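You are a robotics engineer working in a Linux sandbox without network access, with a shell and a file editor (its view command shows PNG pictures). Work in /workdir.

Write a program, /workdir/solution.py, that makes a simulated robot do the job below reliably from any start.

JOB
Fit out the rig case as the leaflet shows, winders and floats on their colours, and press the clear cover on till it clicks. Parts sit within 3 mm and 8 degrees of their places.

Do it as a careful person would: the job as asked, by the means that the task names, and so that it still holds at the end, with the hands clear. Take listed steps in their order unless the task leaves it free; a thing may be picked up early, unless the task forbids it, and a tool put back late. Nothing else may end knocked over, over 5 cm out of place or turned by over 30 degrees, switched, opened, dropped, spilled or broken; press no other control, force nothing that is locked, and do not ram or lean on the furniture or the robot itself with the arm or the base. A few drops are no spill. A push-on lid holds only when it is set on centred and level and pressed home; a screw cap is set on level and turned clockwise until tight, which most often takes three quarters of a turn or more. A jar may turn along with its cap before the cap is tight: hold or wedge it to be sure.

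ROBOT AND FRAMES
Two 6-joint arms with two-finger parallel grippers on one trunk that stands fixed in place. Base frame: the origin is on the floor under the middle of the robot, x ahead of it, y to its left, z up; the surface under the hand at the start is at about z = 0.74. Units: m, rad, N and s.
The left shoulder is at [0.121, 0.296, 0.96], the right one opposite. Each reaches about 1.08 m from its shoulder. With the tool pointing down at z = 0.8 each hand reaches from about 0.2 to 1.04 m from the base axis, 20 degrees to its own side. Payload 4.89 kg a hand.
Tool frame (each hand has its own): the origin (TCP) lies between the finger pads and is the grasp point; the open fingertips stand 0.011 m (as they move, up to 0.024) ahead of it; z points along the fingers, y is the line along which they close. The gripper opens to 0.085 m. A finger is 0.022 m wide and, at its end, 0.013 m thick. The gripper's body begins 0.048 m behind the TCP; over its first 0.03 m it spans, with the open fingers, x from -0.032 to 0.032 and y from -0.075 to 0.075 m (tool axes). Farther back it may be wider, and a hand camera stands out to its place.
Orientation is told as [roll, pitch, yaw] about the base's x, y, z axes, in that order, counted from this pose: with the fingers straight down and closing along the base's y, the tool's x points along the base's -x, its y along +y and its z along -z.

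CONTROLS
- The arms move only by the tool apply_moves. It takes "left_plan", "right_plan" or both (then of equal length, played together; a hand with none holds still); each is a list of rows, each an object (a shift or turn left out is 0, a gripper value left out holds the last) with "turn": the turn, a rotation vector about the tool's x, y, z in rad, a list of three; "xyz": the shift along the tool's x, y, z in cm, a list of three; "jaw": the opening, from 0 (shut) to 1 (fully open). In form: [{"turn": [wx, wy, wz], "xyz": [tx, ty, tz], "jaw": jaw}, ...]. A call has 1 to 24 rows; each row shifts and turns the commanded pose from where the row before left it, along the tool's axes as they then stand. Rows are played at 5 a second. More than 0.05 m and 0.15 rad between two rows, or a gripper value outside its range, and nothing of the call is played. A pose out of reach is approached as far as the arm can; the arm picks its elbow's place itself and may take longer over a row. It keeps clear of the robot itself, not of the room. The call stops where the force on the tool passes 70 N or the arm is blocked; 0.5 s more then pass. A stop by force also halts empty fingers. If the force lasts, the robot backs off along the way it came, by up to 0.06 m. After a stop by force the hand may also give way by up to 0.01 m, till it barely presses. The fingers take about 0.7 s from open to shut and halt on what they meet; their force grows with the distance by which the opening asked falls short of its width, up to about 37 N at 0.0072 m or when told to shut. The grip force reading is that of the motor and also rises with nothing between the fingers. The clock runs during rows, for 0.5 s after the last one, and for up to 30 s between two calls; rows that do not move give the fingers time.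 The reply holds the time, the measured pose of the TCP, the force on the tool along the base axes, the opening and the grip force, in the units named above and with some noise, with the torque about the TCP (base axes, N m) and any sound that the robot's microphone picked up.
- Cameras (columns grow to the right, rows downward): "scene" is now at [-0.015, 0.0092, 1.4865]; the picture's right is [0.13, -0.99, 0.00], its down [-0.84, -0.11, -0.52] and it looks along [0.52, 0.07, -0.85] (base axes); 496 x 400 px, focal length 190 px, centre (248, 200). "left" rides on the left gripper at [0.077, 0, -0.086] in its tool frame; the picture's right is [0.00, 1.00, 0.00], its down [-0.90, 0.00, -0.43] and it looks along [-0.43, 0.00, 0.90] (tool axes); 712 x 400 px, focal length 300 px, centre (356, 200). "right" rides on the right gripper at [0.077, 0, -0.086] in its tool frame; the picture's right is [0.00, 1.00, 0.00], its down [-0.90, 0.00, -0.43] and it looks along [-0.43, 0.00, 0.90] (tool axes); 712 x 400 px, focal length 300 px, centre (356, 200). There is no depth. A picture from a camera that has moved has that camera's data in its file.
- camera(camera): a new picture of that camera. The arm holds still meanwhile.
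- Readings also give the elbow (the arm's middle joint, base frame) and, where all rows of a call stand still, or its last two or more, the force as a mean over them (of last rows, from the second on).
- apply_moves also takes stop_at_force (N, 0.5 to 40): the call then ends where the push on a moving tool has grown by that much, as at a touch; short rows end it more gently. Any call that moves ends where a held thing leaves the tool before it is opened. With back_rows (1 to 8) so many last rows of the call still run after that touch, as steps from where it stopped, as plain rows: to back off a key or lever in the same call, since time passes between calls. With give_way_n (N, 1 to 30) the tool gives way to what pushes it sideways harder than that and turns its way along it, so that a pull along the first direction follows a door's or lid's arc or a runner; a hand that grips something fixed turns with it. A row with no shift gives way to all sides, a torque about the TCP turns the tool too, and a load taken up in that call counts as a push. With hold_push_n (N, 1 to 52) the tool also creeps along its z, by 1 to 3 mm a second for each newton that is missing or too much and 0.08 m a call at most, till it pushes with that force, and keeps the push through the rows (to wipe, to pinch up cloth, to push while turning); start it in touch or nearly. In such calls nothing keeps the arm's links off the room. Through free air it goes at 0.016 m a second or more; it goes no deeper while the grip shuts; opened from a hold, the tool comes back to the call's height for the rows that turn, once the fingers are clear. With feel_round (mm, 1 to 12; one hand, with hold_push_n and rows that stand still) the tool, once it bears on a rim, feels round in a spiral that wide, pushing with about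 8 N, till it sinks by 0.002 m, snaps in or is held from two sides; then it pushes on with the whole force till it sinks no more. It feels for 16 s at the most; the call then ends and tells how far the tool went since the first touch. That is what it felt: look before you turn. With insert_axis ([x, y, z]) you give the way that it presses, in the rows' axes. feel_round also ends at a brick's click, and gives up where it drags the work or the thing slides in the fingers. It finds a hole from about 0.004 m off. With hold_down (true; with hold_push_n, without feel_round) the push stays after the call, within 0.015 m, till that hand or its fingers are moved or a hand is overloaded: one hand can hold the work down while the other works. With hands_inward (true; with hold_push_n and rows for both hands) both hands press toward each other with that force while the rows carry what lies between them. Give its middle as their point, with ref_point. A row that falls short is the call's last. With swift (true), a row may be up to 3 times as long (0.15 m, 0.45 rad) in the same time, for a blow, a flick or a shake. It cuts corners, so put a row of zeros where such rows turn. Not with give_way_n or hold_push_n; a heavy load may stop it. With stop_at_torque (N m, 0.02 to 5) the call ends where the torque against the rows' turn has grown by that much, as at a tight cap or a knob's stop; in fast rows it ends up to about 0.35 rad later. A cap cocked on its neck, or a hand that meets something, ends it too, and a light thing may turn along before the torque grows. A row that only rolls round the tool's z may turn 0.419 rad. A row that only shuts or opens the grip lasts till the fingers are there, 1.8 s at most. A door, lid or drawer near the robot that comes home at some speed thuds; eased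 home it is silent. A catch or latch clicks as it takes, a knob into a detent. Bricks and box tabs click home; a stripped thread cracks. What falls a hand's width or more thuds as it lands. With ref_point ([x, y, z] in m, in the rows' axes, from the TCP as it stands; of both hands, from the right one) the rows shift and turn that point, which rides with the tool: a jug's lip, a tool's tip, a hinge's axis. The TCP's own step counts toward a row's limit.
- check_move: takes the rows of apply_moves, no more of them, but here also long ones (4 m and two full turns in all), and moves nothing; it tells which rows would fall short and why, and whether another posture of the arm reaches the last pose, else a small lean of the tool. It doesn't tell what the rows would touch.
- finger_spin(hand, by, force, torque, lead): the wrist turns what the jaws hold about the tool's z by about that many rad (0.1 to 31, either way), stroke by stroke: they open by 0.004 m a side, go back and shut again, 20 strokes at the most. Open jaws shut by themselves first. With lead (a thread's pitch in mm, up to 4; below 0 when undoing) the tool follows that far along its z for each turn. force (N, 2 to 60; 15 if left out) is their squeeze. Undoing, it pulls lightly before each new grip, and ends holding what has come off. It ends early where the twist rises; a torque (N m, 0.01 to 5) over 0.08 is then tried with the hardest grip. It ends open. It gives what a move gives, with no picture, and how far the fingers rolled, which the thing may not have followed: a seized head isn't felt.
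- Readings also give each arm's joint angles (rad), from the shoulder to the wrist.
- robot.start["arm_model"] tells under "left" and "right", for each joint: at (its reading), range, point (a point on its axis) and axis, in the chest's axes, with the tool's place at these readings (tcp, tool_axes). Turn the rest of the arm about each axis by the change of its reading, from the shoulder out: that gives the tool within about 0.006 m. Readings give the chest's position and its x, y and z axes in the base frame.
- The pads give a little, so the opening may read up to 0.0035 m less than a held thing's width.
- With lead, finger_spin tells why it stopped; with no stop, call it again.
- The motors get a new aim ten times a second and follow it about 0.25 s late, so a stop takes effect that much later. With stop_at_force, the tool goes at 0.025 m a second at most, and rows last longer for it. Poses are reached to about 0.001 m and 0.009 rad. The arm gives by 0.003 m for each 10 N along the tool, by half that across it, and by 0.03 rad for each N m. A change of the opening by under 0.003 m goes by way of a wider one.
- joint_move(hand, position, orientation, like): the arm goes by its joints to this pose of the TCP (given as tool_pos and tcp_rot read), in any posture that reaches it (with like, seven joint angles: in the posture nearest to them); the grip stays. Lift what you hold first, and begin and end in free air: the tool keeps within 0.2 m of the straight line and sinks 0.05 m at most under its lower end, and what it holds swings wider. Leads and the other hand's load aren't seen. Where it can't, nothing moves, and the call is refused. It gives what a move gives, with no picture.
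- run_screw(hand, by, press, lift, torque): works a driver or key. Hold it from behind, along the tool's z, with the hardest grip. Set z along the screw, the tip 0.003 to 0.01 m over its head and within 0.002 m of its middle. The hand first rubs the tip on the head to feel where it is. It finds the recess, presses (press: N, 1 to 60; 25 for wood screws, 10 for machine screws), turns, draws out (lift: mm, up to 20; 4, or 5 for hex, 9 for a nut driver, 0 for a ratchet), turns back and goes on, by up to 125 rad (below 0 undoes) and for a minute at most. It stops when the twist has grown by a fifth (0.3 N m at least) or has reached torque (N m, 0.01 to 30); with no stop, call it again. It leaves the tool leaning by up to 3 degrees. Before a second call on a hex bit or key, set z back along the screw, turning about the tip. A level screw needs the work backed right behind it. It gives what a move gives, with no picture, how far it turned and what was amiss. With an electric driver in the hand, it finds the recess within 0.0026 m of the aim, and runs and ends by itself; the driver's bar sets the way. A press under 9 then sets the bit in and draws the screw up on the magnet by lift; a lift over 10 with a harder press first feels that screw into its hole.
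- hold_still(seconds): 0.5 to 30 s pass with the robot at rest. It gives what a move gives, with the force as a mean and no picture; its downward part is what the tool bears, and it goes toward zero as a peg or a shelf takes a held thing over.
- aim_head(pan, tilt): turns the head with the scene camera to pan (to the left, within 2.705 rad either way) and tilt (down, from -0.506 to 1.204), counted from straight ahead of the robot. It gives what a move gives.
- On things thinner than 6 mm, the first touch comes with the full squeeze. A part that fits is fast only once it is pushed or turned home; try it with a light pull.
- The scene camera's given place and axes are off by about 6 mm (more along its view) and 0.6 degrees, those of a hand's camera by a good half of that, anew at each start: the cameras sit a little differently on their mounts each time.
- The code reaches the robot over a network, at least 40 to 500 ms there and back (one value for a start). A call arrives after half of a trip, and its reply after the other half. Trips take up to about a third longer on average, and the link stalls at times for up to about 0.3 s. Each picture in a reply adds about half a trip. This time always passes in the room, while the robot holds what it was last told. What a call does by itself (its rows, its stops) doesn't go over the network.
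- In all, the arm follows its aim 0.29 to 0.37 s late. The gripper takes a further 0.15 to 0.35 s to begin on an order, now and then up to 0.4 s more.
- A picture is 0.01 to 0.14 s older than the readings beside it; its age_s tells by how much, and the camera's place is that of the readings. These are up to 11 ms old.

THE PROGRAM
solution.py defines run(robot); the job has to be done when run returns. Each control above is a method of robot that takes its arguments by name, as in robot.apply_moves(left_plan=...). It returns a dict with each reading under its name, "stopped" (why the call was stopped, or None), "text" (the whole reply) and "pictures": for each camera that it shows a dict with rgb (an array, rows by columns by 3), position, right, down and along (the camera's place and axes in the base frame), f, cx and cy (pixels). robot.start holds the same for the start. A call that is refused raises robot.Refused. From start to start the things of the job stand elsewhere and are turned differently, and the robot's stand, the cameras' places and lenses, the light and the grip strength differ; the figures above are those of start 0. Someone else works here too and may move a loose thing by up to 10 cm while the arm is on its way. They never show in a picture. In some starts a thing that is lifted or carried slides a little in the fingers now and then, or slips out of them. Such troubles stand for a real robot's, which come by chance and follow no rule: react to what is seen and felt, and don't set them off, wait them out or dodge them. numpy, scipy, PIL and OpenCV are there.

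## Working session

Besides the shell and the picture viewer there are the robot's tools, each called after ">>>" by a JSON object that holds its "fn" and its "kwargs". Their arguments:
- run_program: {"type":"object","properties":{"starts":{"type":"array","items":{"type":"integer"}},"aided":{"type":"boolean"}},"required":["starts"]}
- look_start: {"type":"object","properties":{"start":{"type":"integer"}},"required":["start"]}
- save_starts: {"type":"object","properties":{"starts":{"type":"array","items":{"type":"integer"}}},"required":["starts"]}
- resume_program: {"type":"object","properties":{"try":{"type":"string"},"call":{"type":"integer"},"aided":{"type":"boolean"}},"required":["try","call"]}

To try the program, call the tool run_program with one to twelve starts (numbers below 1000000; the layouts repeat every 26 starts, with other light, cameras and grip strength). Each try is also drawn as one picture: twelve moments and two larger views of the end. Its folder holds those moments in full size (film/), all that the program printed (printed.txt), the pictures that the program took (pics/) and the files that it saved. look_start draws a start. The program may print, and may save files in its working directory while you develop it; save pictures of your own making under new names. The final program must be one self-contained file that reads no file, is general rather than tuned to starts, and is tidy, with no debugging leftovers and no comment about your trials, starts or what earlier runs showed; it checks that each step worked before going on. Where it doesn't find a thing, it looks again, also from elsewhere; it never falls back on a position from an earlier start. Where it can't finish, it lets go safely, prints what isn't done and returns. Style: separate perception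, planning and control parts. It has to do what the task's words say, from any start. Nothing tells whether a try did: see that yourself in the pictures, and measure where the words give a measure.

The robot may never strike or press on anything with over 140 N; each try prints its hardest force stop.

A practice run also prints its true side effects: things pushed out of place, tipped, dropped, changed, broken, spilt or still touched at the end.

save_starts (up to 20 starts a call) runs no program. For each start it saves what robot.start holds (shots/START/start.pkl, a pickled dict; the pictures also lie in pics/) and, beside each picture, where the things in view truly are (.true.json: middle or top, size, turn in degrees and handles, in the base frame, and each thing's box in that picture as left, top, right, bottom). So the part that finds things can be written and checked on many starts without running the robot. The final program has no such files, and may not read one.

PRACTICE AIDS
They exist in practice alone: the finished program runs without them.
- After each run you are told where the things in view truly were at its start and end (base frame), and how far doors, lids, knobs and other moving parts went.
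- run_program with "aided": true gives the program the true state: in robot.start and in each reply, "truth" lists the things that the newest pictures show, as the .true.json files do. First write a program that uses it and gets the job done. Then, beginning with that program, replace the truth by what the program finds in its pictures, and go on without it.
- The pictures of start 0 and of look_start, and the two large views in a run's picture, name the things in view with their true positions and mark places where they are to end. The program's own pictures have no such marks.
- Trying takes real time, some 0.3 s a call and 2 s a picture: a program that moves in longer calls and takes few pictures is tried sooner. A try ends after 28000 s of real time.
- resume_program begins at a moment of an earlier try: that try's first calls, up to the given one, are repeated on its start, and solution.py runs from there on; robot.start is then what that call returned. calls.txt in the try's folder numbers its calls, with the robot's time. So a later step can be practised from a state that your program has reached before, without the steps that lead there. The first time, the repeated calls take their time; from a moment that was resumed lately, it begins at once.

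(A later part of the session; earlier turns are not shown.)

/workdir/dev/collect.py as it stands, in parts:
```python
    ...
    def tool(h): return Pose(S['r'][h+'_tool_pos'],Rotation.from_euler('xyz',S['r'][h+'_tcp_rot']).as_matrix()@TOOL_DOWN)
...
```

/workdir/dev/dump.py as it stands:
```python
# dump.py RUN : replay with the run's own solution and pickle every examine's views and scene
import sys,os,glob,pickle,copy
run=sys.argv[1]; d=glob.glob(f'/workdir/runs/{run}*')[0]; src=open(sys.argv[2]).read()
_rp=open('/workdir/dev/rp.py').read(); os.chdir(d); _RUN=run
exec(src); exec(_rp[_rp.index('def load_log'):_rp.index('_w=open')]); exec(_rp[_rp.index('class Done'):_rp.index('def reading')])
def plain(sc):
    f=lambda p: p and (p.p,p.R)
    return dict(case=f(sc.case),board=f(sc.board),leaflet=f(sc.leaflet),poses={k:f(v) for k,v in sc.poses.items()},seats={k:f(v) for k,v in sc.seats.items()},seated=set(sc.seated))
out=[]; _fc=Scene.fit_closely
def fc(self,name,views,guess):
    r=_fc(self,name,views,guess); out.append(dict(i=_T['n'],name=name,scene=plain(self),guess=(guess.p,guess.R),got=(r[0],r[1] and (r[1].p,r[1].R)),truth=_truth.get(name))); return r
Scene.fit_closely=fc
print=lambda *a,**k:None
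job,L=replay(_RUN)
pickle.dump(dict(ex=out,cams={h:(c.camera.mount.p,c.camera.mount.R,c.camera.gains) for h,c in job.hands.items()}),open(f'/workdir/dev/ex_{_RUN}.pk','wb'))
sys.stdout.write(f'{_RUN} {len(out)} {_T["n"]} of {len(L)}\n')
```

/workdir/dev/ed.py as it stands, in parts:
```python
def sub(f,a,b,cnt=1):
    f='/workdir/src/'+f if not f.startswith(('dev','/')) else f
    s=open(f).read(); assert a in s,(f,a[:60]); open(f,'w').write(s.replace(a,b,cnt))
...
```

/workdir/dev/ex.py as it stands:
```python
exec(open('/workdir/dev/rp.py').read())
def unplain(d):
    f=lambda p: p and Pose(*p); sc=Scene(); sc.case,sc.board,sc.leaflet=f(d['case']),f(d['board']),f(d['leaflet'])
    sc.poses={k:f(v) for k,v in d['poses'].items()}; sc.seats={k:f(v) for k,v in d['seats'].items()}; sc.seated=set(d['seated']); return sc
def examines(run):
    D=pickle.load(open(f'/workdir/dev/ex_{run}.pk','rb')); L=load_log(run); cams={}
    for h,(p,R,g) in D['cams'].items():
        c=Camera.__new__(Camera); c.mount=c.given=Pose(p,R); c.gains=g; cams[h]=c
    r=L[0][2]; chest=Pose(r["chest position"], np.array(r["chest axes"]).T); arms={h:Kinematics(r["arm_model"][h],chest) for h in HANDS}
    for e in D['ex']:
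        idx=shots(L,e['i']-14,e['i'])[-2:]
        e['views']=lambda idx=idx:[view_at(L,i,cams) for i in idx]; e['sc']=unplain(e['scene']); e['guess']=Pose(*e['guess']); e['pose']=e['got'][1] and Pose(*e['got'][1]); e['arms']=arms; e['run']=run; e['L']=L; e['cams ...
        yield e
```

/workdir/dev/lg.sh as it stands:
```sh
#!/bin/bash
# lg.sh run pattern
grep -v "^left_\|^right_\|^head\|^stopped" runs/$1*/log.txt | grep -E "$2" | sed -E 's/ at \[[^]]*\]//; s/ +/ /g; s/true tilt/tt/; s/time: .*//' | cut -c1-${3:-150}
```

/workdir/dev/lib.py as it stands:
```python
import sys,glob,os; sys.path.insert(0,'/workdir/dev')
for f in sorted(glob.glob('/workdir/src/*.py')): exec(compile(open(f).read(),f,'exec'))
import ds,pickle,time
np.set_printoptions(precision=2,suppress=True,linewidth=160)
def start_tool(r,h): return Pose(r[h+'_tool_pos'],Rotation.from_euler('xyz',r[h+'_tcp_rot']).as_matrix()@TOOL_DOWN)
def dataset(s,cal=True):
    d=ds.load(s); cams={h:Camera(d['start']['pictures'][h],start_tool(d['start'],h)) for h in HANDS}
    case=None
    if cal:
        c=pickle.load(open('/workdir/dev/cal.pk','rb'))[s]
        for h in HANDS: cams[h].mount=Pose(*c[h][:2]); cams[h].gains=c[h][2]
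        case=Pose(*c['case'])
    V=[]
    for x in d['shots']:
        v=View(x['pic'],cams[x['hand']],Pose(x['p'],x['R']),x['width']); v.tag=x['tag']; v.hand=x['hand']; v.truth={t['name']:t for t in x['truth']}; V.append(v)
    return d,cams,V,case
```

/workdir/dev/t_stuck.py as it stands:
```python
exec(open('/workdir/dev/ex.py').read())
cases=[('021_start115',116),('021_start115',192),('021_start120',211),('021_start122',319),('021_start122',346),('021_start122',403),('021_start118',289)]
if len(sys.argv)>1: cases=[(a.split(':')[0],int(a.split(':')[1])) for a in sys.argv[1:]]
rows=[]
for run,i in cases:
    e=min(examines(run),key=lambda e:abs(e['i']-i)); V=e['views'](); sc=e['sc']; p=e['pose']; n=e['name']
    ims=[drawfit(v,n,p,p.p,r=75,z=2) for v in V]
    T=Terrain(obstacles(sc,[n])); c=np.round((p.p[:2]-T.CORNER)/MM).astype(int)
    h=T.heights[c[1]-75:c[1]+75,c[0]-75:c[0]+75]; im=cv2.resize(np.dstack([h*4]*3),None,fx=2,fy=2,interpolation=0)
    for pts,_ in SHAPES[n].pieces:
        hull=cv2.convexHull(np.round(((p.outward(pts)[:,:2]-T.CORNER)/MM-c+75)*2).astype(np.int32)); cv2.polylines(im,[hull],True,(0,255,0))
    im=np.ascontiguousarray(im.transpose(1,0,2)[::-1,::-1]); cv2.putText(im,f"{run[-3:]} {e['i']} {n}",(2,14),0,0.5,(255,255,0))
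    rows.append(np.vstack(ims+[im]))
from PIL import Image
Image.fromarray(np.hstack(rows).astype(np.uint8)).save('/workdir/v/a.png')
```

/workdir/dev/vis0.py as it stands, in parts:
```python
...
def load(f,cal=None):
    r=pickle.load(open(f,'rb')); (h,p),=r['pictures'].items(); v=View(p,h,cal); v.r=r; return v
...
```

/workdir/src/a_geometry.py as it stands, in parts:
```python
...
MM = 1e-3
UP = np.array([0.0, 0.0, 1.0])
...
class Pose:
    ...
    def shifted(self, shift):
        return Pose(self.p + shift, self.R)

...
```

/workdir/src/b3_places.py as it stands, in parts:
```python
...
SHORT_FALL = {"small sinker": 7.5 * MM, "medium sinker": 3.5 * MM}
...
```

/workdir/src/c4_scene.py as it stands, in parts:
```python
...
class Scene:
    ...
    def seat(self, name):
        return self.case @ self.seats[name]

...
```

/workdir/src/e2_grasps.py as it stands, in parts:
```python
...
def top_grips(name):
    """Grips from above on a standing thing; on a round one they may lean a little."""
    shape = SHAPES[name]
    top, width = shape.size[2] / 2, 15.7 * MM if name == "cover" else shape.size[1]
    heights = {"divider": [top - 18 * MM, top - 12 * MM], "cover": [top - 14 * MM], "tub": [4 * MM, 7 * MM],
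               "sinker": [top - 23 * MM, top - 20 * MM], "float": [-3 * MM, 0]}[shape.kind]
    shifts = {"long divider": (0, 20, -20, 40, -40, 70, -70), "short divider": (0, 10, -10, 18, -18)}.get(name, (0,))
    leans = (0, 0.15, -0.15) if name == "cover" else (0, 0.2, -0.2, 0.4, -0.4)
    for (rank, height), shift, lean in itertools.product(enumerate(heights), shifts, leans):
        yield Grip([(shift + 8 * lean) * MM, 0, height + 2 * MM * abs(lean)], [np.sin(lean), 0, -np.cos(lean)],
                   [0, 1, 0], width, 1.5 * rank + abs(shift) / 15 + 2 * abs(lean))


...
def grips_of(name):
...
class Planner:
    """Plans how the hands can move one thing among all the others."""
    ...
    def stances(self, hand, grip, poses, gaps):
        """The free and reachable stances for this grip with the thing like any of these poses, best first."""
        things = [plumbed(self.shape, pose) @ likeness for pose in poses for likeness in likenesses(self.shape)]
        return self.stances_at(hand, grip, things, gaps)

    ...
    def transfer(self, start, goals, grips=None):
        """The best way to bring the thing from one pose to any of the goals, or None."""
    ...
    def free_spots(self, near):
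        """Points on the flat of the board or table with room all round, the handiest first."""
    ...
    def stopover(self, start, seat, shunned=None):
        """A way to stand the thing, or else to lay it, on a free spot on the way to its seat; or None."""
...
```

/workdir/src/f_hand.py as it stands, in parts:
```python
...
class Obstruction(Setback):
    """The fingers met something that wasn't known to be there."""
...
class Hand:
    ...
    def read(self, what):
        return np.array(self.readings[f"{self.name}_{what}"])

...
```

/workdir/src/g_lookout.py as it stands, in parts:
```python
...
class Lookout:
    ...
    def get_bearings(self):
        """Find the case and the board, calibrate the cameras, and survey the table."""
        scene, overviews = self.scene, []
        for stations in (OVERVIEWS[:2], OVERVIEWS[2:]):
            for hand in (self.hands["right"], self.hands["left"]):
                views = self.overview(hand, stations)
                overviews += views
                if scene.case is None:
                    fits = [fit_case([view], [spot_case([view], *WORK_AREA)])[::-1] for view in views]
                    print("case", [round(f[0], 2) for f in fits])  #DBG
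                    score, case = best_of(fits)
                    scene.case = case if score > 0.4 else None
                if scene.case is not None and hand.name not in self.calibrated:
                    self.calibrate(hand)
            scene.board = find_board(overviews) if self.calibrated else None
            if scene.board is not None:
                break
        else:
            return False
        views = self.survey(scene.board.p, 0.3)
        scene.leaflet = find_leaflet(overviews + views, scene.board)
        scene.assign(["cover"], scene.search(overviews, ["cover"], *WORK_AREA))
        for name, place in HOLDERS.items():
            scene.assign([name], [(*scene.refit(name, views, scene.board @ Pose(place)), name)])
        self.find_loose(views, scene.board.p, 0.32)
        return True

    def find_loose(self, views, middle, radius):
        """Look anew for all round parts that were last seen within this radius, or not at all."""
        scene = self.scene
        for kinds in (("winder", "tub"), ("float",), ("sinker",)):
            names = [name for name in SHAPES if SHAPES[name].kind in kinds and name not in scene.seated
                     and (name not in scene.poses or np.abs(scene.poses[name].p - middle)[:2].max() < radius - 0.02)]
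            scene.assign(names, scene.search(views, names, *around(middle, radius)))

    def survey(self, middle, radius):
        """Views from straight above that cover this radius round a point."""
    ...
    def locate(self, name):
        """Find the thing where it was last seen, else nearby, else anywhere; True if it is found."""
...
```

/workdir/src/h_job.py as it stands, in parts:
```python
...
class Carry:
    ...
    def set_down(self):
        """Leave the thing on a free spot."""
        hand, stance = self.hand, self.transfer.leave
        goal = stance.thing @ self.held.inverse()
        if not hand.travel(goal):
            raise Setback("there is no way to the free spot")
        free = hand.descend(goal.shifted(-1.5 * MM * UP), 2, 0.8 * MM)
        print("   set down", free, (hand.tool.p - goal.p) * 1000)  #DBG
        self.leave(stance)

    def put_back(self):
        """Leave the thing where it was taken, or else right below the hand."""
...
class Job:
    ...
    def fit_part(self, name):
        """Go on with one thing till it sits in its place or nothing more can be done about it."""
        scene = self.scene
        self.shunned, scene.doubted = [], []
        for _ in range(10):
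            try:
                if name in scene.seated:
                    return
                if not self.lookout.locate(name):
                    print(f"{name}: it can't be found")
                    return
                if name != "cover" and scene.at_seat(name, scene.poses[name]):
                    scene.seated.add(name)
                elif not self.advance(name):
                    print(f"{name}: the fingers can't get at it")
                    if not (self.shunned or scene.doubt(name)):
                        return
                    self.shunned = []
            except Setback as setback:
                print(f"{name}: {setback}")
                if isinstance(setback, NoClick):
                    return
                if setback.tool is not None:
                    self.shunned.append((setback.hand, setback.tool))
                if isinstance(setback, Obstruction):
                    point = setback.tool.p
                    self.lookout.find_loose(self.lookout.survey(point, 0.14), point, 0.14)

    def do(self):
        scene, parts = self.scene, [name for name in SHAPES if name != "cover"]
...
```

```bash
cd /workdir && cat > dev/t_moves.py <<'EOF'
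# t_moves.py RUN : when did things change their true pose
import sys,glob,pickle,numpy as np
np.set_printoptions(precision=1,suppress=True,linewidth=200)
for run in sys.argv[1].split(','):
    d=glob.glob(f'/workdir/runs/{run}*')[0]; last={}
    L=[x for f in sorted(glob.glob(d+'/log*.pk')) for x in pickle.load(open(f,'rb'))]
    print(run)
    for i,(m,k,r) in enumerate(L[:int(sys.argv[2]) if len(sys.argv)>2 else None]):
        for t in r.get('truth') or []:
            if 'centre' not in t: continue
            c=np.array(t['centre']); o=last.get(t['name'])
            if o and (len(sys.argv)<4 or sys.argv[3] in t['name']) and (np.linalg.norm(c-o[1])>0.003 or abs(t.get('tilt',0)-o[2])>8): print(' ',o[0],'->',i,t['name'],o[1]*1000,c*1000,o[2],t.get('tilt'))
            last[t['name']]=(i,c,t.get('tilt',0))
EOF
python3 dev/t_moves.py 022_start141 135; sed -n 1,135p runs/022_start141/calls.txt | cut -c1-110 | sed -n 66,132p; dev/lg.sh 022_start141 "divider|thread" 150 | head -30
```

```text
022_start141
  15 -> 16 clear cover [ 542. -321.  782.] [ 526. -386.  782.] 0 0
  82 -> 83 red rig winder [601.  70. 766.] [638.  65. 748.] 0 90
  82 -> 83 blue rig winder [558.  72. 775.] [595.  70. 757.] 0 67
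  83 -> 84 long divider [441.  45. 770.] [441.  45. 854.] 0 0
  85 -> 86 long divider [441.  45. 854.] [ 340. -323.  853.] 0 0
  88 -> 89 long divider [ 341. -323.  853.] [ 341. -322.  789.] 0 0
  90 -> 91 long divider [ 341. -322.  789.] [ 341. -322.  766.] 0 0
  109 -> 110 short divider [315. 115. 770.] [314. 118. 852.] 0 0
  111 -> 112 short divider [314. 118. 852.] [ 308. -340.  855.] 0 0
  114 -> 115 short divider [ 306. -340.  854.] [ 304. -343.  787.] 0 0
  116 -> 117 short divider [ 304. -343.  787.] [ 307. -341.  787.] 0 0
  119 -> 120 short divider [ 308. -342.  787.] [ 306. -342.  766.] 0 0
66 91.4 s apply_moves
67 91.6 s camera
68 102.8 s check_move
69 108.4 s apply_moves
70 109.4 s apply_moves
71 109.6 s camera
72 109.8 s check_move
73 114.9 s apply_moves
74 115.0 s camera
75 117.4 s apply_moves
76 117.6 s check_move
77 117.7 s check_move
78 117.9 s check_move
79 121.1 s apply_moves
80 121.3 s camera
81 124.0 s apply_moves
82 127.2 s apply_moves
83 128.8 s apply_moves
84 131.2 s apply_moves
85 131.4 s check_move
86 135.4 s apply_moves
87 135.6 s camera
88 136.9 s apply_moves
89 141.1 s apply_moves
90 141.3 s camera
91 146.3 s apply_moves
92 147.9 s apply_moves
93 149.9 s apply_moves
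94 150.1 s camera
95 150.4 s check_move
96 153.7 s apply_moves
97 153.8 s camera
98 154.1 s check_move
99 159.1 s apply_moves
100 159.2 s camera
101 164.1 s apply_moves
102 164.3 s check_move
103 164.4 s check_move
104 164.6 s check_move
105 168.0 s apply_moves
106 168.2 s camera
107 170.9 s apply_moves
108 174.1 s apply_moves
109 175.9 s apply_moves
110 178.1 s apply_moves
111 178.3 s check_move
112 182.9 s apply_moves
113 183.1 s camera
114 184.4 s apply_moves
115 188.6 s apply_moves
116 188.8 s camera
117 190.1 s apply_moves
118 191.3 s apply_moves
119 192.5 s apply_moves
120 196.9 s apply_moves
121 198.7 s apply_moves
122 200.7 s apply_moves
123 200.9 s camera
124 201.3 s check_move
125 204.9 s apply_moves
126 205.0 s camera
127 205.3 s check_move
128 209.1 s apply_moves
129 209.3 s camera
130 210.4 s check_move
131 213.2 s apply_moves
132 213.4 s camera
 [67] survey long divider 0.00 tilt 0.0 yaw -90.0 | err [-0.4 0.3 0.1] tt 0 yaw -90.0
 [67] survey short divider 0.00 tilt 0.0 yaw -89.6 | err [-0.1 0.3 0.7] tt 0 yaw -90.0
 [74] examine long divider 0.76 tilt 0.0 yaw -89.9 | err [-0.1 -0.2 -0.2] tt 0 yaw -90.0
 [80] confirm long divider 0.99 tilt 0.0 yaw -89.9 | err [ 0.2 -0.2 15.9] tt 0 yaw -90.0
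 [83] gripped long divider 0.00 tilt 0.0 yaw -89.9 | err [-0.1 -0.2 -0.2] tt 0 yaw -90.0
 [86] held long divider 0.00 tilt 0.3 yaw -87.7 | err [ 0.5 -0.5 -0.1] tt 0 yaw -88.0
 [89] held long divider 0.00 tilt 0.3 yaw -87.7 | err [-0.3 -0.2 0.2] tt 0 yaw -88.0
 thread False [0. 0. 0.] [ 0.19 -0.03 0.07] [-0.8 -0.4 0.1]
 [94] seated? long divider 0.79 tilt 0.0 yaw -87.8 | err [ 0.1 -0.3 0. ] tt 0 yaw -88.0
 [100] examine short divider 0.68 tilt 0.0 yaw -89.9 | err [0.2 0.4 0.3] tt 0 yaw -90.0
 [106] confirm short divider 0.87 tilt 0.0 yaw -89.9 | err [0.3 0.2 0.3] tt 0 yaw -90.0
 [109] gripped short divider 0.00 tilt 0.0 yaw -89.9 | err [-0.2 0.4 0.3] tt 0 yaw -90.0
 [112] held short divider 0.00 tilt 0.1 yaw 2.4 | err [-0.3 0. 0.6] tt 0 yaw 2.0
 [115] held short divider 0.00 tilt 0.0 yaw 2.4 | err [-0.3 0.5 0.5] tt 0 yaw 2.0
 thread False [0. 0. 0.] [-0.86 -0.37 0.5 ] [-0.5 -0.3 0.8]
 [123] seated? short divider 0.72 tilt 0.0 yaw 2.4 | err [ 1. -0. 0.] tt 0 yaw 2.0
 thread False [0. 0. 0.] [ 0.87 -0.2 0.2 ] [-0.1 -0.2 1.7]
 thread False [0. 0. 0.] [0.51 0.69 0.12] [ 0. 0.6 -0.1]
 thread False [0. 0. 0.] [1.28 0.65 1.38] [ 0. -0.1 0.3]
 thread False [0. 0. 0.] [-0.32 -0.04 0.43] [-0.1 -0.5 0.1]
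 thread False [0. 0. 0.] [ 0.8 0.22 -0.4 ] [-0.1 -0.4 -0.1]
 thread False [0. 0. 0.] [-0.03 0.23 4.9 ] [-0.7 -0.9 -0.5]
 thread False [ 0.05 -1.2 0. ] [ 0.72 -0.67 6.4 ] [-0.4 1.5 -0.3]
 thread True [ 0.05 -1.2 0. ] [-1.38 0.23 -0.3 ] [ 0.6 1.6 -0.6]
 thread True [0. 0. 0.] [0.1 0.49 0. ] [-0.5 0.3 -0.5]
 thread False [0. 0. 0.] [ 0.73 -0.19 0.1 ] [ 0.2 -0.1 0.7]
 thread False [0. 0. 0.] [-1.11 0.37 -0.2 ] [1.6 0. 0.4]
 thread False [0. 0. 0.] [-0.19 -0.59 0. ] [1.3 0.4 0.4]
 [725] seated? long divider 0.66 tilt 0.0 yaw -87.4 | err [-0.4 0.1 0. ] tt 0 yaw -88.0
 [725] seated? short divider 0.84 tilt 0.0 yaw 2.7 | err [0.4 0.3 0. ] tt 0 yaw 2.0
```

```bash
cd /workdir && sleep 60; cat /tmp/d1.txt /tmp/d2.txt; ls dev/ex_022*; python3 dev/t_stuck.py 022_start136:353
```

```text
022_start136 18 522 of 525
dev/ex_022_start136.pk
```

View /workdir/v/a.png

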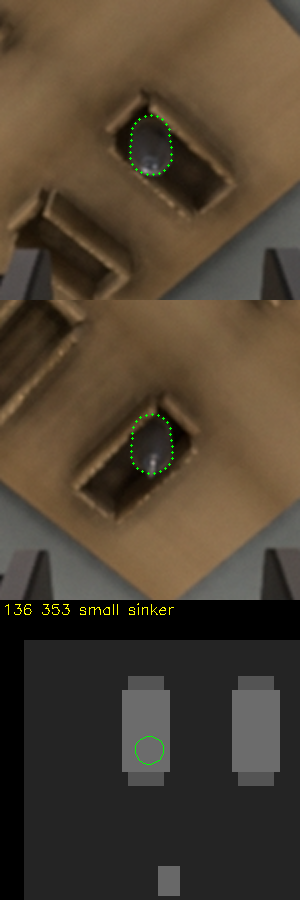

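```bash
cd /workdir && cat > dev/t_why.py <<'EOF'
exec(open('/workdir/dev/ex.py').read())
run,i=sys.argv[1].split(':'); e=min(examines(run),key=lambda e:abs(e['i']-int(i))); sc=e['sc']; n=e['name']; p=e['pose']; sc.poses[n]=p
print(n,p.p,'case',sc.case.p,np.degrees(sc.case.yaw))
P=Planner(e['arms'],sc,n); seat=sc.seat(n).shifted(SHORT_FALL.get(n,0)*UP); print('seat',seat.p)
for g in grips_of(n):
    row=[(len(P.stances(h,g,[p],P.TAKE_GAPS)),len(P.stances(h,g,[seat],P.LEAVE_GAPS))) for h in P.arms]
    if any(sum(r) for r in row): print(round(g.cost,1),g.tool.p*1000,g.tool.axis,row)
print(P.transfer(p,[seat]))
sp=P.free_spots((p.p+seat.p)/2); print(len(sp),[s.round(3) for s in sp[:5]])
print(P.stopover(p,sc.seat(n)))
EOF
python3 dev/t_why.py 022_start136:353
```

```text
small sinker [0.45 0.2  0.77] case [ 0.3  -0.29  0.74] -105.08763762638935
seat [ 0.29 -0.19  0.77]
0.0 [ 0.    0.   19.37] [ 0.  0. -1.] [(0, 23), (0, 23)]
0.4 [-3.24  0.   19.29] [ 0.2   0.   -0.98] [(0, 23), (0, 21)]
0.4 [ 3.24  0.   19.29] [-0.2   0.   -0.98] [(0, 23), (0, 23)]
0.8 [-6.29  0.   18.25] [ 0.39  0.   -0.92] [(0, 21), (0, 12)]
0.8 [ 6.29  0.   18.25] [-0.39  0.   -0.92] [(0, 20), (0, 14)]
1.5 [ 0.    0.   22.37] [ 0.  0. -1.] [(0, 23), (0, 23)]
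1.9 [-3.24  0.   22.29] [ 0.2   0.   -0.98] [(0, 23), (0, 21)]
1.9 [ 3.24  0.   22.29] [-0.2   0.   -0.98] [(0, 23), (0, 23)]
2.3 [-6.29  0.   21.25] [ 0.39  0.   -0.92] [(0, 23), (0, 15)]
2.3 [ 6.29  0.   21.25] [-0.39  0.   -0.92] [(0, 23), (0, 17)]
4.5 [-21.17   0.    12.48] [ 0.62  0.   -0.79] [(0, 1), (0, 1)]
4.5 [-21.17   0.    12.48] [ 0.62  0.   -0.79] [(0, 1), (0, 1)]
None
46 [array([0.39, 0.07, 0.75]), array([ 0.27, -0.01,  0.75]), array([0.27, 0.07, 0.75]), array([ 0.26, -0.06,  0.75]), array([ 0.39, -0.06,  0.75])]
None
```

```bash
cd /workdir && python3 dev/t_moves.py 022_start136 400 sinker; grep "survey small" runs/02[12]_start1[13][06]/log.txt | cut -c1-200; cat dev/t_plan.py; cat dev/t_mc.py
```

```text
022_start136
  368 -> 369 medium sinker [353. 289. 760.] [353. 289. 852.] 0 0
  370 -> 371 medium sinker [353. 289. 852.] [ 282. -222.  851.] 0 0
  373 -> 374 medium sinker [ 281. -222.  851.] [ 281. -221.  785.] 0 0
  378 -> 379 medium sinker [ 282. -221.  784.] [ 282. -221.  766.] 0 0
  398 -> 399 large sinker [503. -29. 771.] [501. -30. 854.] 0 0
runs/021_start110/log.txt:  [76] survey small sinker 0.00 at [455.  204.3 767. ] tilt 0.0 yaw -3.4 | err [-0.   0.3  0. ] true tilt 0 yaw 34.0
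runs/022_start136/log.txt:  [73] survey small sinker 0.00 at [454.7 204.  767. ] tilt 0.0 yaw 2.7 | err [-0.3  0.   0. ] true tilt 0 yaw 34.0
exec(open('/workdir/dev/lib.py').read())
import json
def myname(n): return {'spare hook tub':'tub','clear cover':'cover'}.get(n,n.replace('rig ',''))
F=pickle.load(open('dev/fits.pk','rb'))
F={(s%26,n):v for (s,n),v in F.items()}
def truth_scene(s):
    T={}
    for f in glob.glob(f'shots/{s}/pics/*.true.json'):
        for t in json.load(open(f))['things']: T[t['name']]=t
    sc=Scene(); L=lambda t:level_pose(*t['centre'][:2],TABLE,np.radians(t['yaw']))
    sc.case=L(T['rig case']); sc.board=L(T['case parts board']) if 'case parts board' in T else L(T['long divider'])@Pose([0,-0.02,0]); sc.leaflet=L(T['case leaflet'])@Pose([0,-0.095,0]) if 'case leaflet' in T else None
    for n,t in T.items():
        m=myname(n)
        if m not in SHAPES: continue
        if (s,m) in F: sc.poses[m]=Pose(*F[s,m]); continue
        R=yawed(np.radians(t['yaw'])); sh=SHAPES[m]
        if t['tilt'] and sh.kind!='winder':
            best=None
            for a in np.radians(np.arange(0,360,5)):
                A=yawed(a)@turn([0,np.radians(t['tilt']),0]); q=sc.off_board(np.array(t['centre'])+A[:,2]*0.02)
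                if best is None or q>best[0]: best=q,A
            R=best[1]
        elif sh.kind=='winder': R=R@turn([0,np.radians(90-t['tilt']),0])
        sc.poses[m]=Pose(t['centre'],R)
    st=pickle.load(open(f'shots/{s}/start.pkl','rb'))
    chest=Pose(st['chest position'],np.array(st['chest axes']).T)
    return sc,{h:Kinematics(st['arm_model'][h],chest) for h in HANDS}
if __name__=='__main__':
  S=seats(WINDER_COLOURS,FLOAT_COLOURS)
  for s in [int(a) for a in sys.argv[1:]] or range(26):
    sc,K=truth_scene(s); o=''; t0=time.process_time()
    for n in SHAPES:
        if n not in sc.poses: o+=f' {n[:3]}:-'; continue
        P=Planner(K,sc,n); seat=(sc.case@S[n]).shifted(SHORT_FALL.get(n,0)*UP); t=P.transfer(sc.poses[n],[seat]); tag=''
        st=sc.poses[n]; first=None
        while not t and len(tag)<3:
            u=P.stopover(st,seat); tag+='*'; first=first or u
            if not u: break
            st=u.leave.thing; t=P.transfer(st,[seat])
        if t and first: t=first
        if not t: o+=f' {n}:NONE!!'
        else:
            o+=f" {n[:3]}{tag}:{t.hand[0]}{t.cost:.0f}"+(f"(g{t.grip.cost:.1f})" if t.grip.cost else '')
            if t.hand!=list(K)[0]: K=dict(reversed(K.items()))
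        sc.poses[n]=seat
    print(s,o,f'{time.process_time()-t0:.0f}s',flush=True)
# t_mc.py NAME N [seed]: how often a fallen part can be taken
_a=__import__('sys').argv
src=open('/workdir/dev/t_plan.py').read(); exec(src[:src.index("if __name__")])
from scipy.optimize import linprog
from PIL import Image
name=_a[1]; N=int(_a[2]); rng=np.random.default_rng(int(_a[3]) if len(_a)>3 else 0); sh=SHAPES[name]
S=seats(WINDER_COLOURS,FLOAT_COLOURS)
def dense(sh):
    if not sh.round: return box_surface(-sh.size/2,sh.size/2,2*MM)
    out=[]
    for pts,_ in sh.pieces:
        r=pts.reshape(-1,40,3)
        for a,b in zip(r,r[1:]): out+=[a+(b-a)*s for s in np.linspace(0,1,int(np.linalg.norm(b[0]-a[0])/2e-3)+2)]
        out+=[e*[s,s,1] for e in (r[0],r[-1]) for s in np.arange(0,1,0.15)]
    return np.vstack(out)
D=dense(sh)
def rest(T,xy,R):
    q=D@R.T; return (T.level(T.heights,q+[*xy,0])-q[:,2]).max()
res=[]; ims=[]
while len(res)<N:
    s=int(rng.integers(26)); sc,K=truth_scene(s); sc.seats=S
    if name not in sc.poses: continue
    for n in SHAPES:
        if n==name: break
        sc.seated.add(n)
    sc.move_case(sc.case); P=Planner(K,sc,name); T=P.terrain; home=sc.poses[name].p; seat=sc.seat(name).shifted(SHORT_FALL.get(name,0)*UP)
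    base=home+(rng.uniform(0,0.9) if rng.random()<0.3 else 0)*(seat.p-home)
    xy=base[:2]+rng.normal(0,0.035,2); yaw=rng.uniform(0,2*np.pi)
    if xy[0]<sc.board.p[0]-0.2 or sc.in_case(np.r_[xy,0.75],0.005): continue
    if sh.round:
        R=yawed(yaw)@(turn([0,np.pi/2,0]) if sh.kind!='winder' else np.eye(3)); z=rest(T,xy,R); lv=T.level(T.heights,np.r_[xy,0])
        if lv>BOARD_TOP+1e-4 or z>lv+sh.depth(R)+5e-4: continue
        if rng.random()<0.6 and sh.kind!='winder':
            d=R[:2,1]*1e-3
            for k in range(60):
                if rest(T,xy+d,R)>z+3e-4: break
                xy=xy+d; z=rest(T,xy,R)
        if xy[0]<sc.board.p[0]-0.2: continue
    else:
        if name=='long divider': yaw=sc.board.yaw+rng.normal(0,0.2)
        R=yawed(yaw)@turn([np.pi/2,0,0])
        for _ in range(3):
            q=D@R.T; h=T.level(T.heights,q+[*xy,0])-q[:,2]
            r=linprog([1,0,0],A_ub=-np.c_[np.ones(len(q)),q[:,:2]],b_ub=-h,bounds=[(None,None),(-.5,.5),(-.5,.5)]).x
            R=turn([r[2],-r[1],0])@R
        z=rest(T,xy,R)
        if abs(R[2,1])<0.75 or z>TABLE+0.04: continue
    pose=Pose([*xy,z],R); sc.poses[name]=pose; t0=time.process_time()
    def solve(P):
        if P.transfer(pose,[seat]): return 'direct'
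        if not sh.round: return 'hand' if P.handover(pose,seat) else None
        t=P.stopover(pose,seat)
        return t and ('fine' if t.grip in grips_of(name) else 'along' if abs(t.grip.tool.R[2,1])>.9 and sh.kind!='winder' else 'rough')
    o=solve(P)
    if not o:
        near=[n for n,p in sc.poses.items() if n!=name and n not in sc.seated and SHAPES[n].round and np.linalg.norm(p.p-pose.p)<0.08+sh.reach]
        o='room' if near and solve(Planner(K,sc,name,near)) else 'NONE'
    res.append((o,time.process_time()-t0))
    if os.environ.get('V'): print(s,res[-1],flush=True)
    if o=='NONE':
        c=np.round((pose.p[:2]-T.CORNER)/MM).astype(int); W=75 if name!='long divider' else 150
        h=T.heights[c[1]-W:c[1]+W,c[0]-W:c[0]+W]; im=cv2.resize(np.dstack([np.minimum(h,63)*4]*3),(300,300),interpolation=0)
        for pts,_ in sh.pieces:
            hull=cv2.convexHull(np.round(((pose.outward(pts)[:,:2]-T.CORNER)/MM-c+W)*150/W).astype(np.int32)); cv2.polylines(im,[hull],True,(0,255,0))
        im=np.ascontiguousarray(im.transpose(1,0,2)[::-1,::-1]); cv2.putText(im,f"{s} {(pose.p*1000).round()} {P.can_take(pose)}",(2,14),0,0.5,(255,255,0)); ims.append(im)
import collections
print(name,dict(collections.Counter(o for o,_ in res)),'time',np.mean([t for _,t in res]).round(1),np.max([t for _,t in res]).round(1))
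if ims:
    ims=(ims+[ims[0]*0]*6)[:min(12,(len(ims)+5)//6*6)]
    Image.fromarray(np.vstack([np.hstack(ims[k:k+6]) for k in range(0,len(ims),6)])).save(f'/workdir/v/mc_{name.split()[0]}_{sh.kind}.png')
```

```bash
cd /workdir && cat dev/ed.py && python3 - <<'EOF'
exec(open('dev/ed.py').read())
sub('src/e2_grasps.py','''"sinker": [top - 23 * MM, top - 20 * MM], "float"''','''"sinker": top - np.array([23, 20, 16.8]) * MM, "float"''')
sub('src/g_lookout.py','''        self.find_loose(views, scene.board.p, 0.32)
        return True
''','''        self.find_loose(views, scene.board.p, 0.32)
        self.locate("cover")
        return True
''')
sub('src/h_job.py','''        print("   set down", free, (hand.tool.p - goal.p) * 1000)  #DBG
''','''        print("   set down", free, (hand.tool.p - goal.p) * 1000)  #DBG
        if hand.tool.p[2] > goal.p[2] + 0.022:
            raise Obstruction("the spot for it isn't free", hand.name, stance.tool)
''')
sub('src/h_job.py','''                    self.lookout.find_loose(self.lookout.survey(point, 0.14), point, 0.14)
''','''                    self.lookout.find_loose(self.lookout.survey(point, 0.14), point, 0.14)
                    self.lookout.locate("cover")
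''')
EOF
cat /tmp/d1.txt /tmp/d2.txt; ps aux | grep dump.py | head -3;  python3 dev/t_why.py 022_start136:353 | tail -12
```

```text
def sub(f,a,b,cnt=1):
    f='/workdir/src/'+f if not f.startswith(('dev','/')) else f
    s=open(f).read(); assert a in s,(f,a[:60]); open(f,'w').write(s.replace(a,b,cnt))
def between(f,a,b,new):
    f='/workdir/src/'+f
    s=open(f).read(); i=s.index(a); j=s.index(b,i) if b else len(s); open(f,'w').write(s[:i]+new+s[j:])
022_start136 18 522 of 525
022_start135 23 686 of 689
022_start141 28 857 of 860
agent     2114  0.0  0.0   4320  2696 ?        S    17:03   0:00 grep dump.py
0.8 [-6.29  0.   18.25] [ 0.39  0.   -0.92] [(0, 21), (0, 12)]
0.8 [ 6.29  0.   18.25] [-0.39  0.   -0.92] [(0, 20), (0, 14)]
1.5 [ 0.    0.   22.37] [ 0.  0. -1.] [(0, 23), (0, 23)]
1.9 [-3.24  0.   22.29] [ 0.2   0.   -0.98] [(0, 23), (0, 21)]
1.9 [ 3.24  0.   22.29] [-0.2   0.   -0.98] [(0, 23), (0, 23)]
2.3 [-6.29  0.   21.25] [ 0.39  0.   -0.92] [(0, 23), (0, 15)]
2.3 [ 6.29  0.   21.25] [-0.39  0.   -0.92] [(0, 23), (0, 17)]
4.5 [-21.17   0.    12.48] [ 0.62  0.   -0.79] [(0, 1), (0, 1)]
4.5 [-21.17   0.    12.48] [ 0.62  0.   -0.79] [(0, 1), (0, 1)]
None
46 [array([0.39, 0.07, 0.75]), array([ 0.27, -0.01,  0.75]), array([0.27, 0.07, 0.75]), array([ 0.26, -0.06,  0.75]), array([ 0.39, -0.06,  0.75])]
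NoneTraceback (most recent call last):
  File "<stdin>", line 2, in <module>
  File "<string>", line 3, in sub
FileNotFoundError: [Errno 2] No such file or directory: '/workdir/src/src/e2_grasps.py'
```

```bash
cd /workdir && python3 - <<'EOF'
exec(open('dev/ed.py').read())
sub('e2_grasps.py','''"sinker": [top - 23 * MM, top - 20 * MM], "float"''','''"sinker": top - np.array([23, 20, 16.8]) * MM, "float"''')
sub('g_lookout.py','''        self.find_loose(views, scene.board.p, 0.32)
        return True
''','''        self.find_loose(views, scene.board.p, 0.32)
        self.locate("cover")
        return True
''')
sub('h_job.py','''        print("   set down", free, (hand.tool.p - goal.p) * 1000)  #DBG
''','''        print("   set down", free, (hand.tool.p - goal.p) * 1000)  #DBG
        if hand.tool.p[2] > goal.p[2] + 0.022:
            raise Obstruction("the spot for it isn't free", hand.name, stance.tool)
''')
sub('h_job.py','''                    self.lookout.find_loose(self.lookout.survey(point, 0.14), point, 0.14)
''','''                    self.lookout.find_loose(self.lookout.survey(point, 0.14), point, 0.14)
                    self.lookout.locate("cover")
''')
EOF
python3 dev/t_why.py 022_start136:353 | tail -12; (python3 dev/t_plan.py $(seq 0 12) > /tmp/p1.txt 2>&1 &) ; python3 dev/t_plan.py $(seq 13 25) > /tmp/p2.txt 2>&1; sleep 20; cat /tmp/p1.txt /tmp/p2.txt
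```

```text
2.3 [-6.29  0.   21.25] [ 0.39  0.   -0.92] [(0, 23), (0, 15)]
2.3 [ 6.29  0.   21.25] [-0.39  0.   -0.92] [(0, 23), (0, 17)]
3.0 [ 0.    0.   25.57] [ 0.  0. -1.] [(23, 23), (23, 23)]
3.4 [-3.24  0.   25.49] [ 0.2   0.   -0.98] [(0, 23), (0, 22)]
3.4 [ 3.24  0.   25.49] [-0.2   0.   -0.98] [(0, 23), (0, 24)]
3.8 [-6.29  0.   24.45] [ 0.39  0.   -0.92] [(0, 23), (0, 15)]
3.8 [ 6.29  0.   24.45] [-0.39  0.   -0.92] [(0, 23), (0, 17)]
4.5 [-21.17   0.    12.48] [ 0.62  0.   -0.79] [(0, 1), (0, 1)]
4.5 [-21.17   0.    12.48] [ 0.62  0.   -0.79] [(0, 1), (0, 1)]
<__main__.Transfer object at 0x7fd5d1713d50>
46 [array([0.39, 0.07, 0.75]), array([ 0.27, -0.01,  0.75]), array([0.27, 0.07, 0.75]), array([ 0.26, -0.06,  0.75]), array([ 0.39, -0.06,  0.75])]
<__main__.Transfer object at 0x7fd5ea46ca50>
0  lon:l4 sho:r3 red:r4 ora:r8 yel:r7 gre:r8 blu:l8 tub:l6 sma:- med:- lar:l4 ora:l4 whi:l4 cov:l3 3s
1  lon:l4 sho:r3 red*:r12(g2.0) ora:l8 yel:l9 gre*:l9(g3.5) blu:l8 tub:l6 sma:- med:l3 lar:l4 ora:l4 whi:l4 cov:l3 19s
2  lon:l3 sho:l6(g0.4) red:l4 ora:l8 yel:l8 gre:l10 blu:l8 tub:l8 sma:- med:- lar:l5 ora:l7(g0.4) whi:l7(g0.4) cov:l4 6s
3  lon:l5(g1.3) sho:l4 red:l4 ora:l8 yel:l7 gre:l7 blu:l7 tub:l6 sma:- med:l3 lar:l3 ora:l4 whi:l4 cov:l4 3s
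4  lon:l4 sho:l4 red:l5 ora:l7 yel:l8 gre*:l12(g4.0) blu:l8 tub:r6 sma:l17(g4.5) med:l4 lar:l4 ora:l4 whi:l5 cov:r4 10s
5  lon:l3 sho:l5 red:l4 ora:l7 yel:l8 gre:l8 blu:l11 tub:l9(g0.4) sma:- med:l3 lar:l4 ora:l5 whi:l5 cov:l3 4s
6  lon:l3 sho:l5(g0.7) red:l3 ora:l8 yel:l7 gre:l7 blu:l7 tub:l7 sma:- med:l4 lar:l4 ora:l7(g0.4) whi:l8(g0.4) cov:l5 5s
7  lon:l3 sho:l4 red:l3 ora:l8 yel:l7 gre:l7 blu:l8 tub:l7 sma:l3 med:l3 lar:l3 ora:l4 whi:l4 cov:r4 3s
8  lon:l5(g1.3) sho:l6(g0.7) red:l5 ora:l7 yel:l8 gre:l6 blu:l7 tub:l6 sma:l5 med:l4 lar*:l12(g4.0) ora:l4 whi:l4 cov:l5 6s
9  lon:l3 sho:l4 red:l4 ora:l7 yel:l8 gre:l8 blu*:l10(g2.0) tub:l8 sma:- med:l3 lar:l4 ora:l4 whi:l5 cov:r4 16s
10  lon:l3 sho:l4 red:l4 ora:l7 yel:l7 gre:l8 blu:l8 tub:l7 sma:l5(g1.5) med:l3 lar:l4 ora:l4 whi:l4 cov:r4 4s
11  lon:l3 sho:l4 red:l4 ora:l7 yel:l7 gre:l8 blu:l9 tub:r7 sma:- med:r5 lar:l4 ora:l4 whi:l6(g0.4) cov:r4 4s
12  lon:l3 sho:l4 red:l4 ora:l8 yel:l7 gre:l8 blu*:l10(g2.0) tub:l7 sma:- med:l3 lar:l4 ora:l5 whi:l4 cov:l5 14s
13  lon:l4 sho:l4 red:l4 ora*:l10(g2.5) yel:l7 gre:l8 blu:l8 tub:l6 sma:l3 med:l3 lar:l4 ora:l5 whi:l4 cov:r4 13s
14  lon:l3 sho:l4(g0.7) red:l6 ora:l8 yel:l8 gre:l8 blu:l7 tub:l7 sma:l3 med**:l12(g3.0) lar:l5 ora:l5 whi:l7 cov:l6(g0.3) 23s
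15  lon:l4 sho:r4 red:r5 ora:r9 yel*:r9(g2.0) gre:l8 blu:l8 tub:l6 sma:- med*:l13(g2.5) lar*:l13(g3.0) ora:l4 whi:l4 cov:l3 26s
16  lon:l4 sho:r4 red:r4 ora:r7 yel:r9 gre:r9 blu:r7 tub:r8(g0.4) sma:- med:- lar:r5 ora:l4 whi:l5 cov:l3 5s
17  lon:r4 sho:r4 red:r4 ora:r8 yel:r7 gre:r8 blu:r8 tub:r6 sma:- medium sinker:NONE!! lar:r4 ora:r4 whi:r12(g3.0) cov:r4 7s
18  lon:l5 sho:l4 red:l4 ora:l7 yel:l8 gre:l8 blu:l10 tub:r6 sma:r3 med**:r6(g3.0) lar:r5 ora:r4 whi:r4 cov:r4 19s
19  lon:l5 sho:l4 red:l4 ora:l8 yel:l8 gre:l8 blu:l8 tub:r6 sma:- med*:l11(g2.0) lar:l4 ora:l4 whi:l5 cov:r4 7s
20  lon:l4 sho:l5(g1.2) red:l4 ora:l7 yel:l7 gre:l8 blu:l7 tub:l6 sma:l3 med:l3 lar:l4 ora:l4 whi:l4 cov:l4 3s
21  lon:l4 sho:l4 red*:l10(g2.0) ora:l7 yel:l7 gre:l8 blu:l7 tub:r6 sma:- med:r3 lar:r4 ora:r5 whi:r5 cov:r4 9s
22  lon:l3 sho:l5 red:l4 ora:l8 yel:l8 gre:l8 blu*:l13(g4.5) tub:l9 sma:- med:l4 lar:l5 ora:l5 whi:l5 cov:l4 8s
23  lon:l4 sho:l6(g1.2) red*:l9(g2.0) ora:l8 yel:l9 gre:l8 blu:l7 tub:l6 sma:- med:l4 lar:l4 ora:l5 whi:l4 cov:r4 14s
24  lon:l3 sho:l4 red:l5 ora*:l10(g2.0) yel:l7 gre:l8 blu:l8 tub:l6 sma:l5(g0.4) med:l5 lar*:l10(g2.0) ora:l4 whi:l4 cov:l6 15s
25  lon:l4 sho:l4 red:l4 ora:l8 yel:l7 gre:l8 blu:l8 tub:l6 sma:l4 med:l3 lar:l4 ora:l4 whi:l3 cov:l4 3s
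```

```bash
cd /workdir && ./build.sh && cp solution.py dev/sol_023.py && pgrep -f dump.py; cat build.sh
```

```text
2361 solution.py
#!/bin/bash
cd /workdir
if [ "$1" = final ]; then cat src/*.py | grep -v '#DBG' > solution.py
elif [ "$1" = faults ]; then (cat src/*.py dev/wrap.py; echo "$2"; cat dev/faults.py) > solution.py
else cat src/*.py dev/wrap.py > solution.py; fi
python3 -c "compile(open('solution.py').read(),'s','exec')"; wc -l solution.py
```

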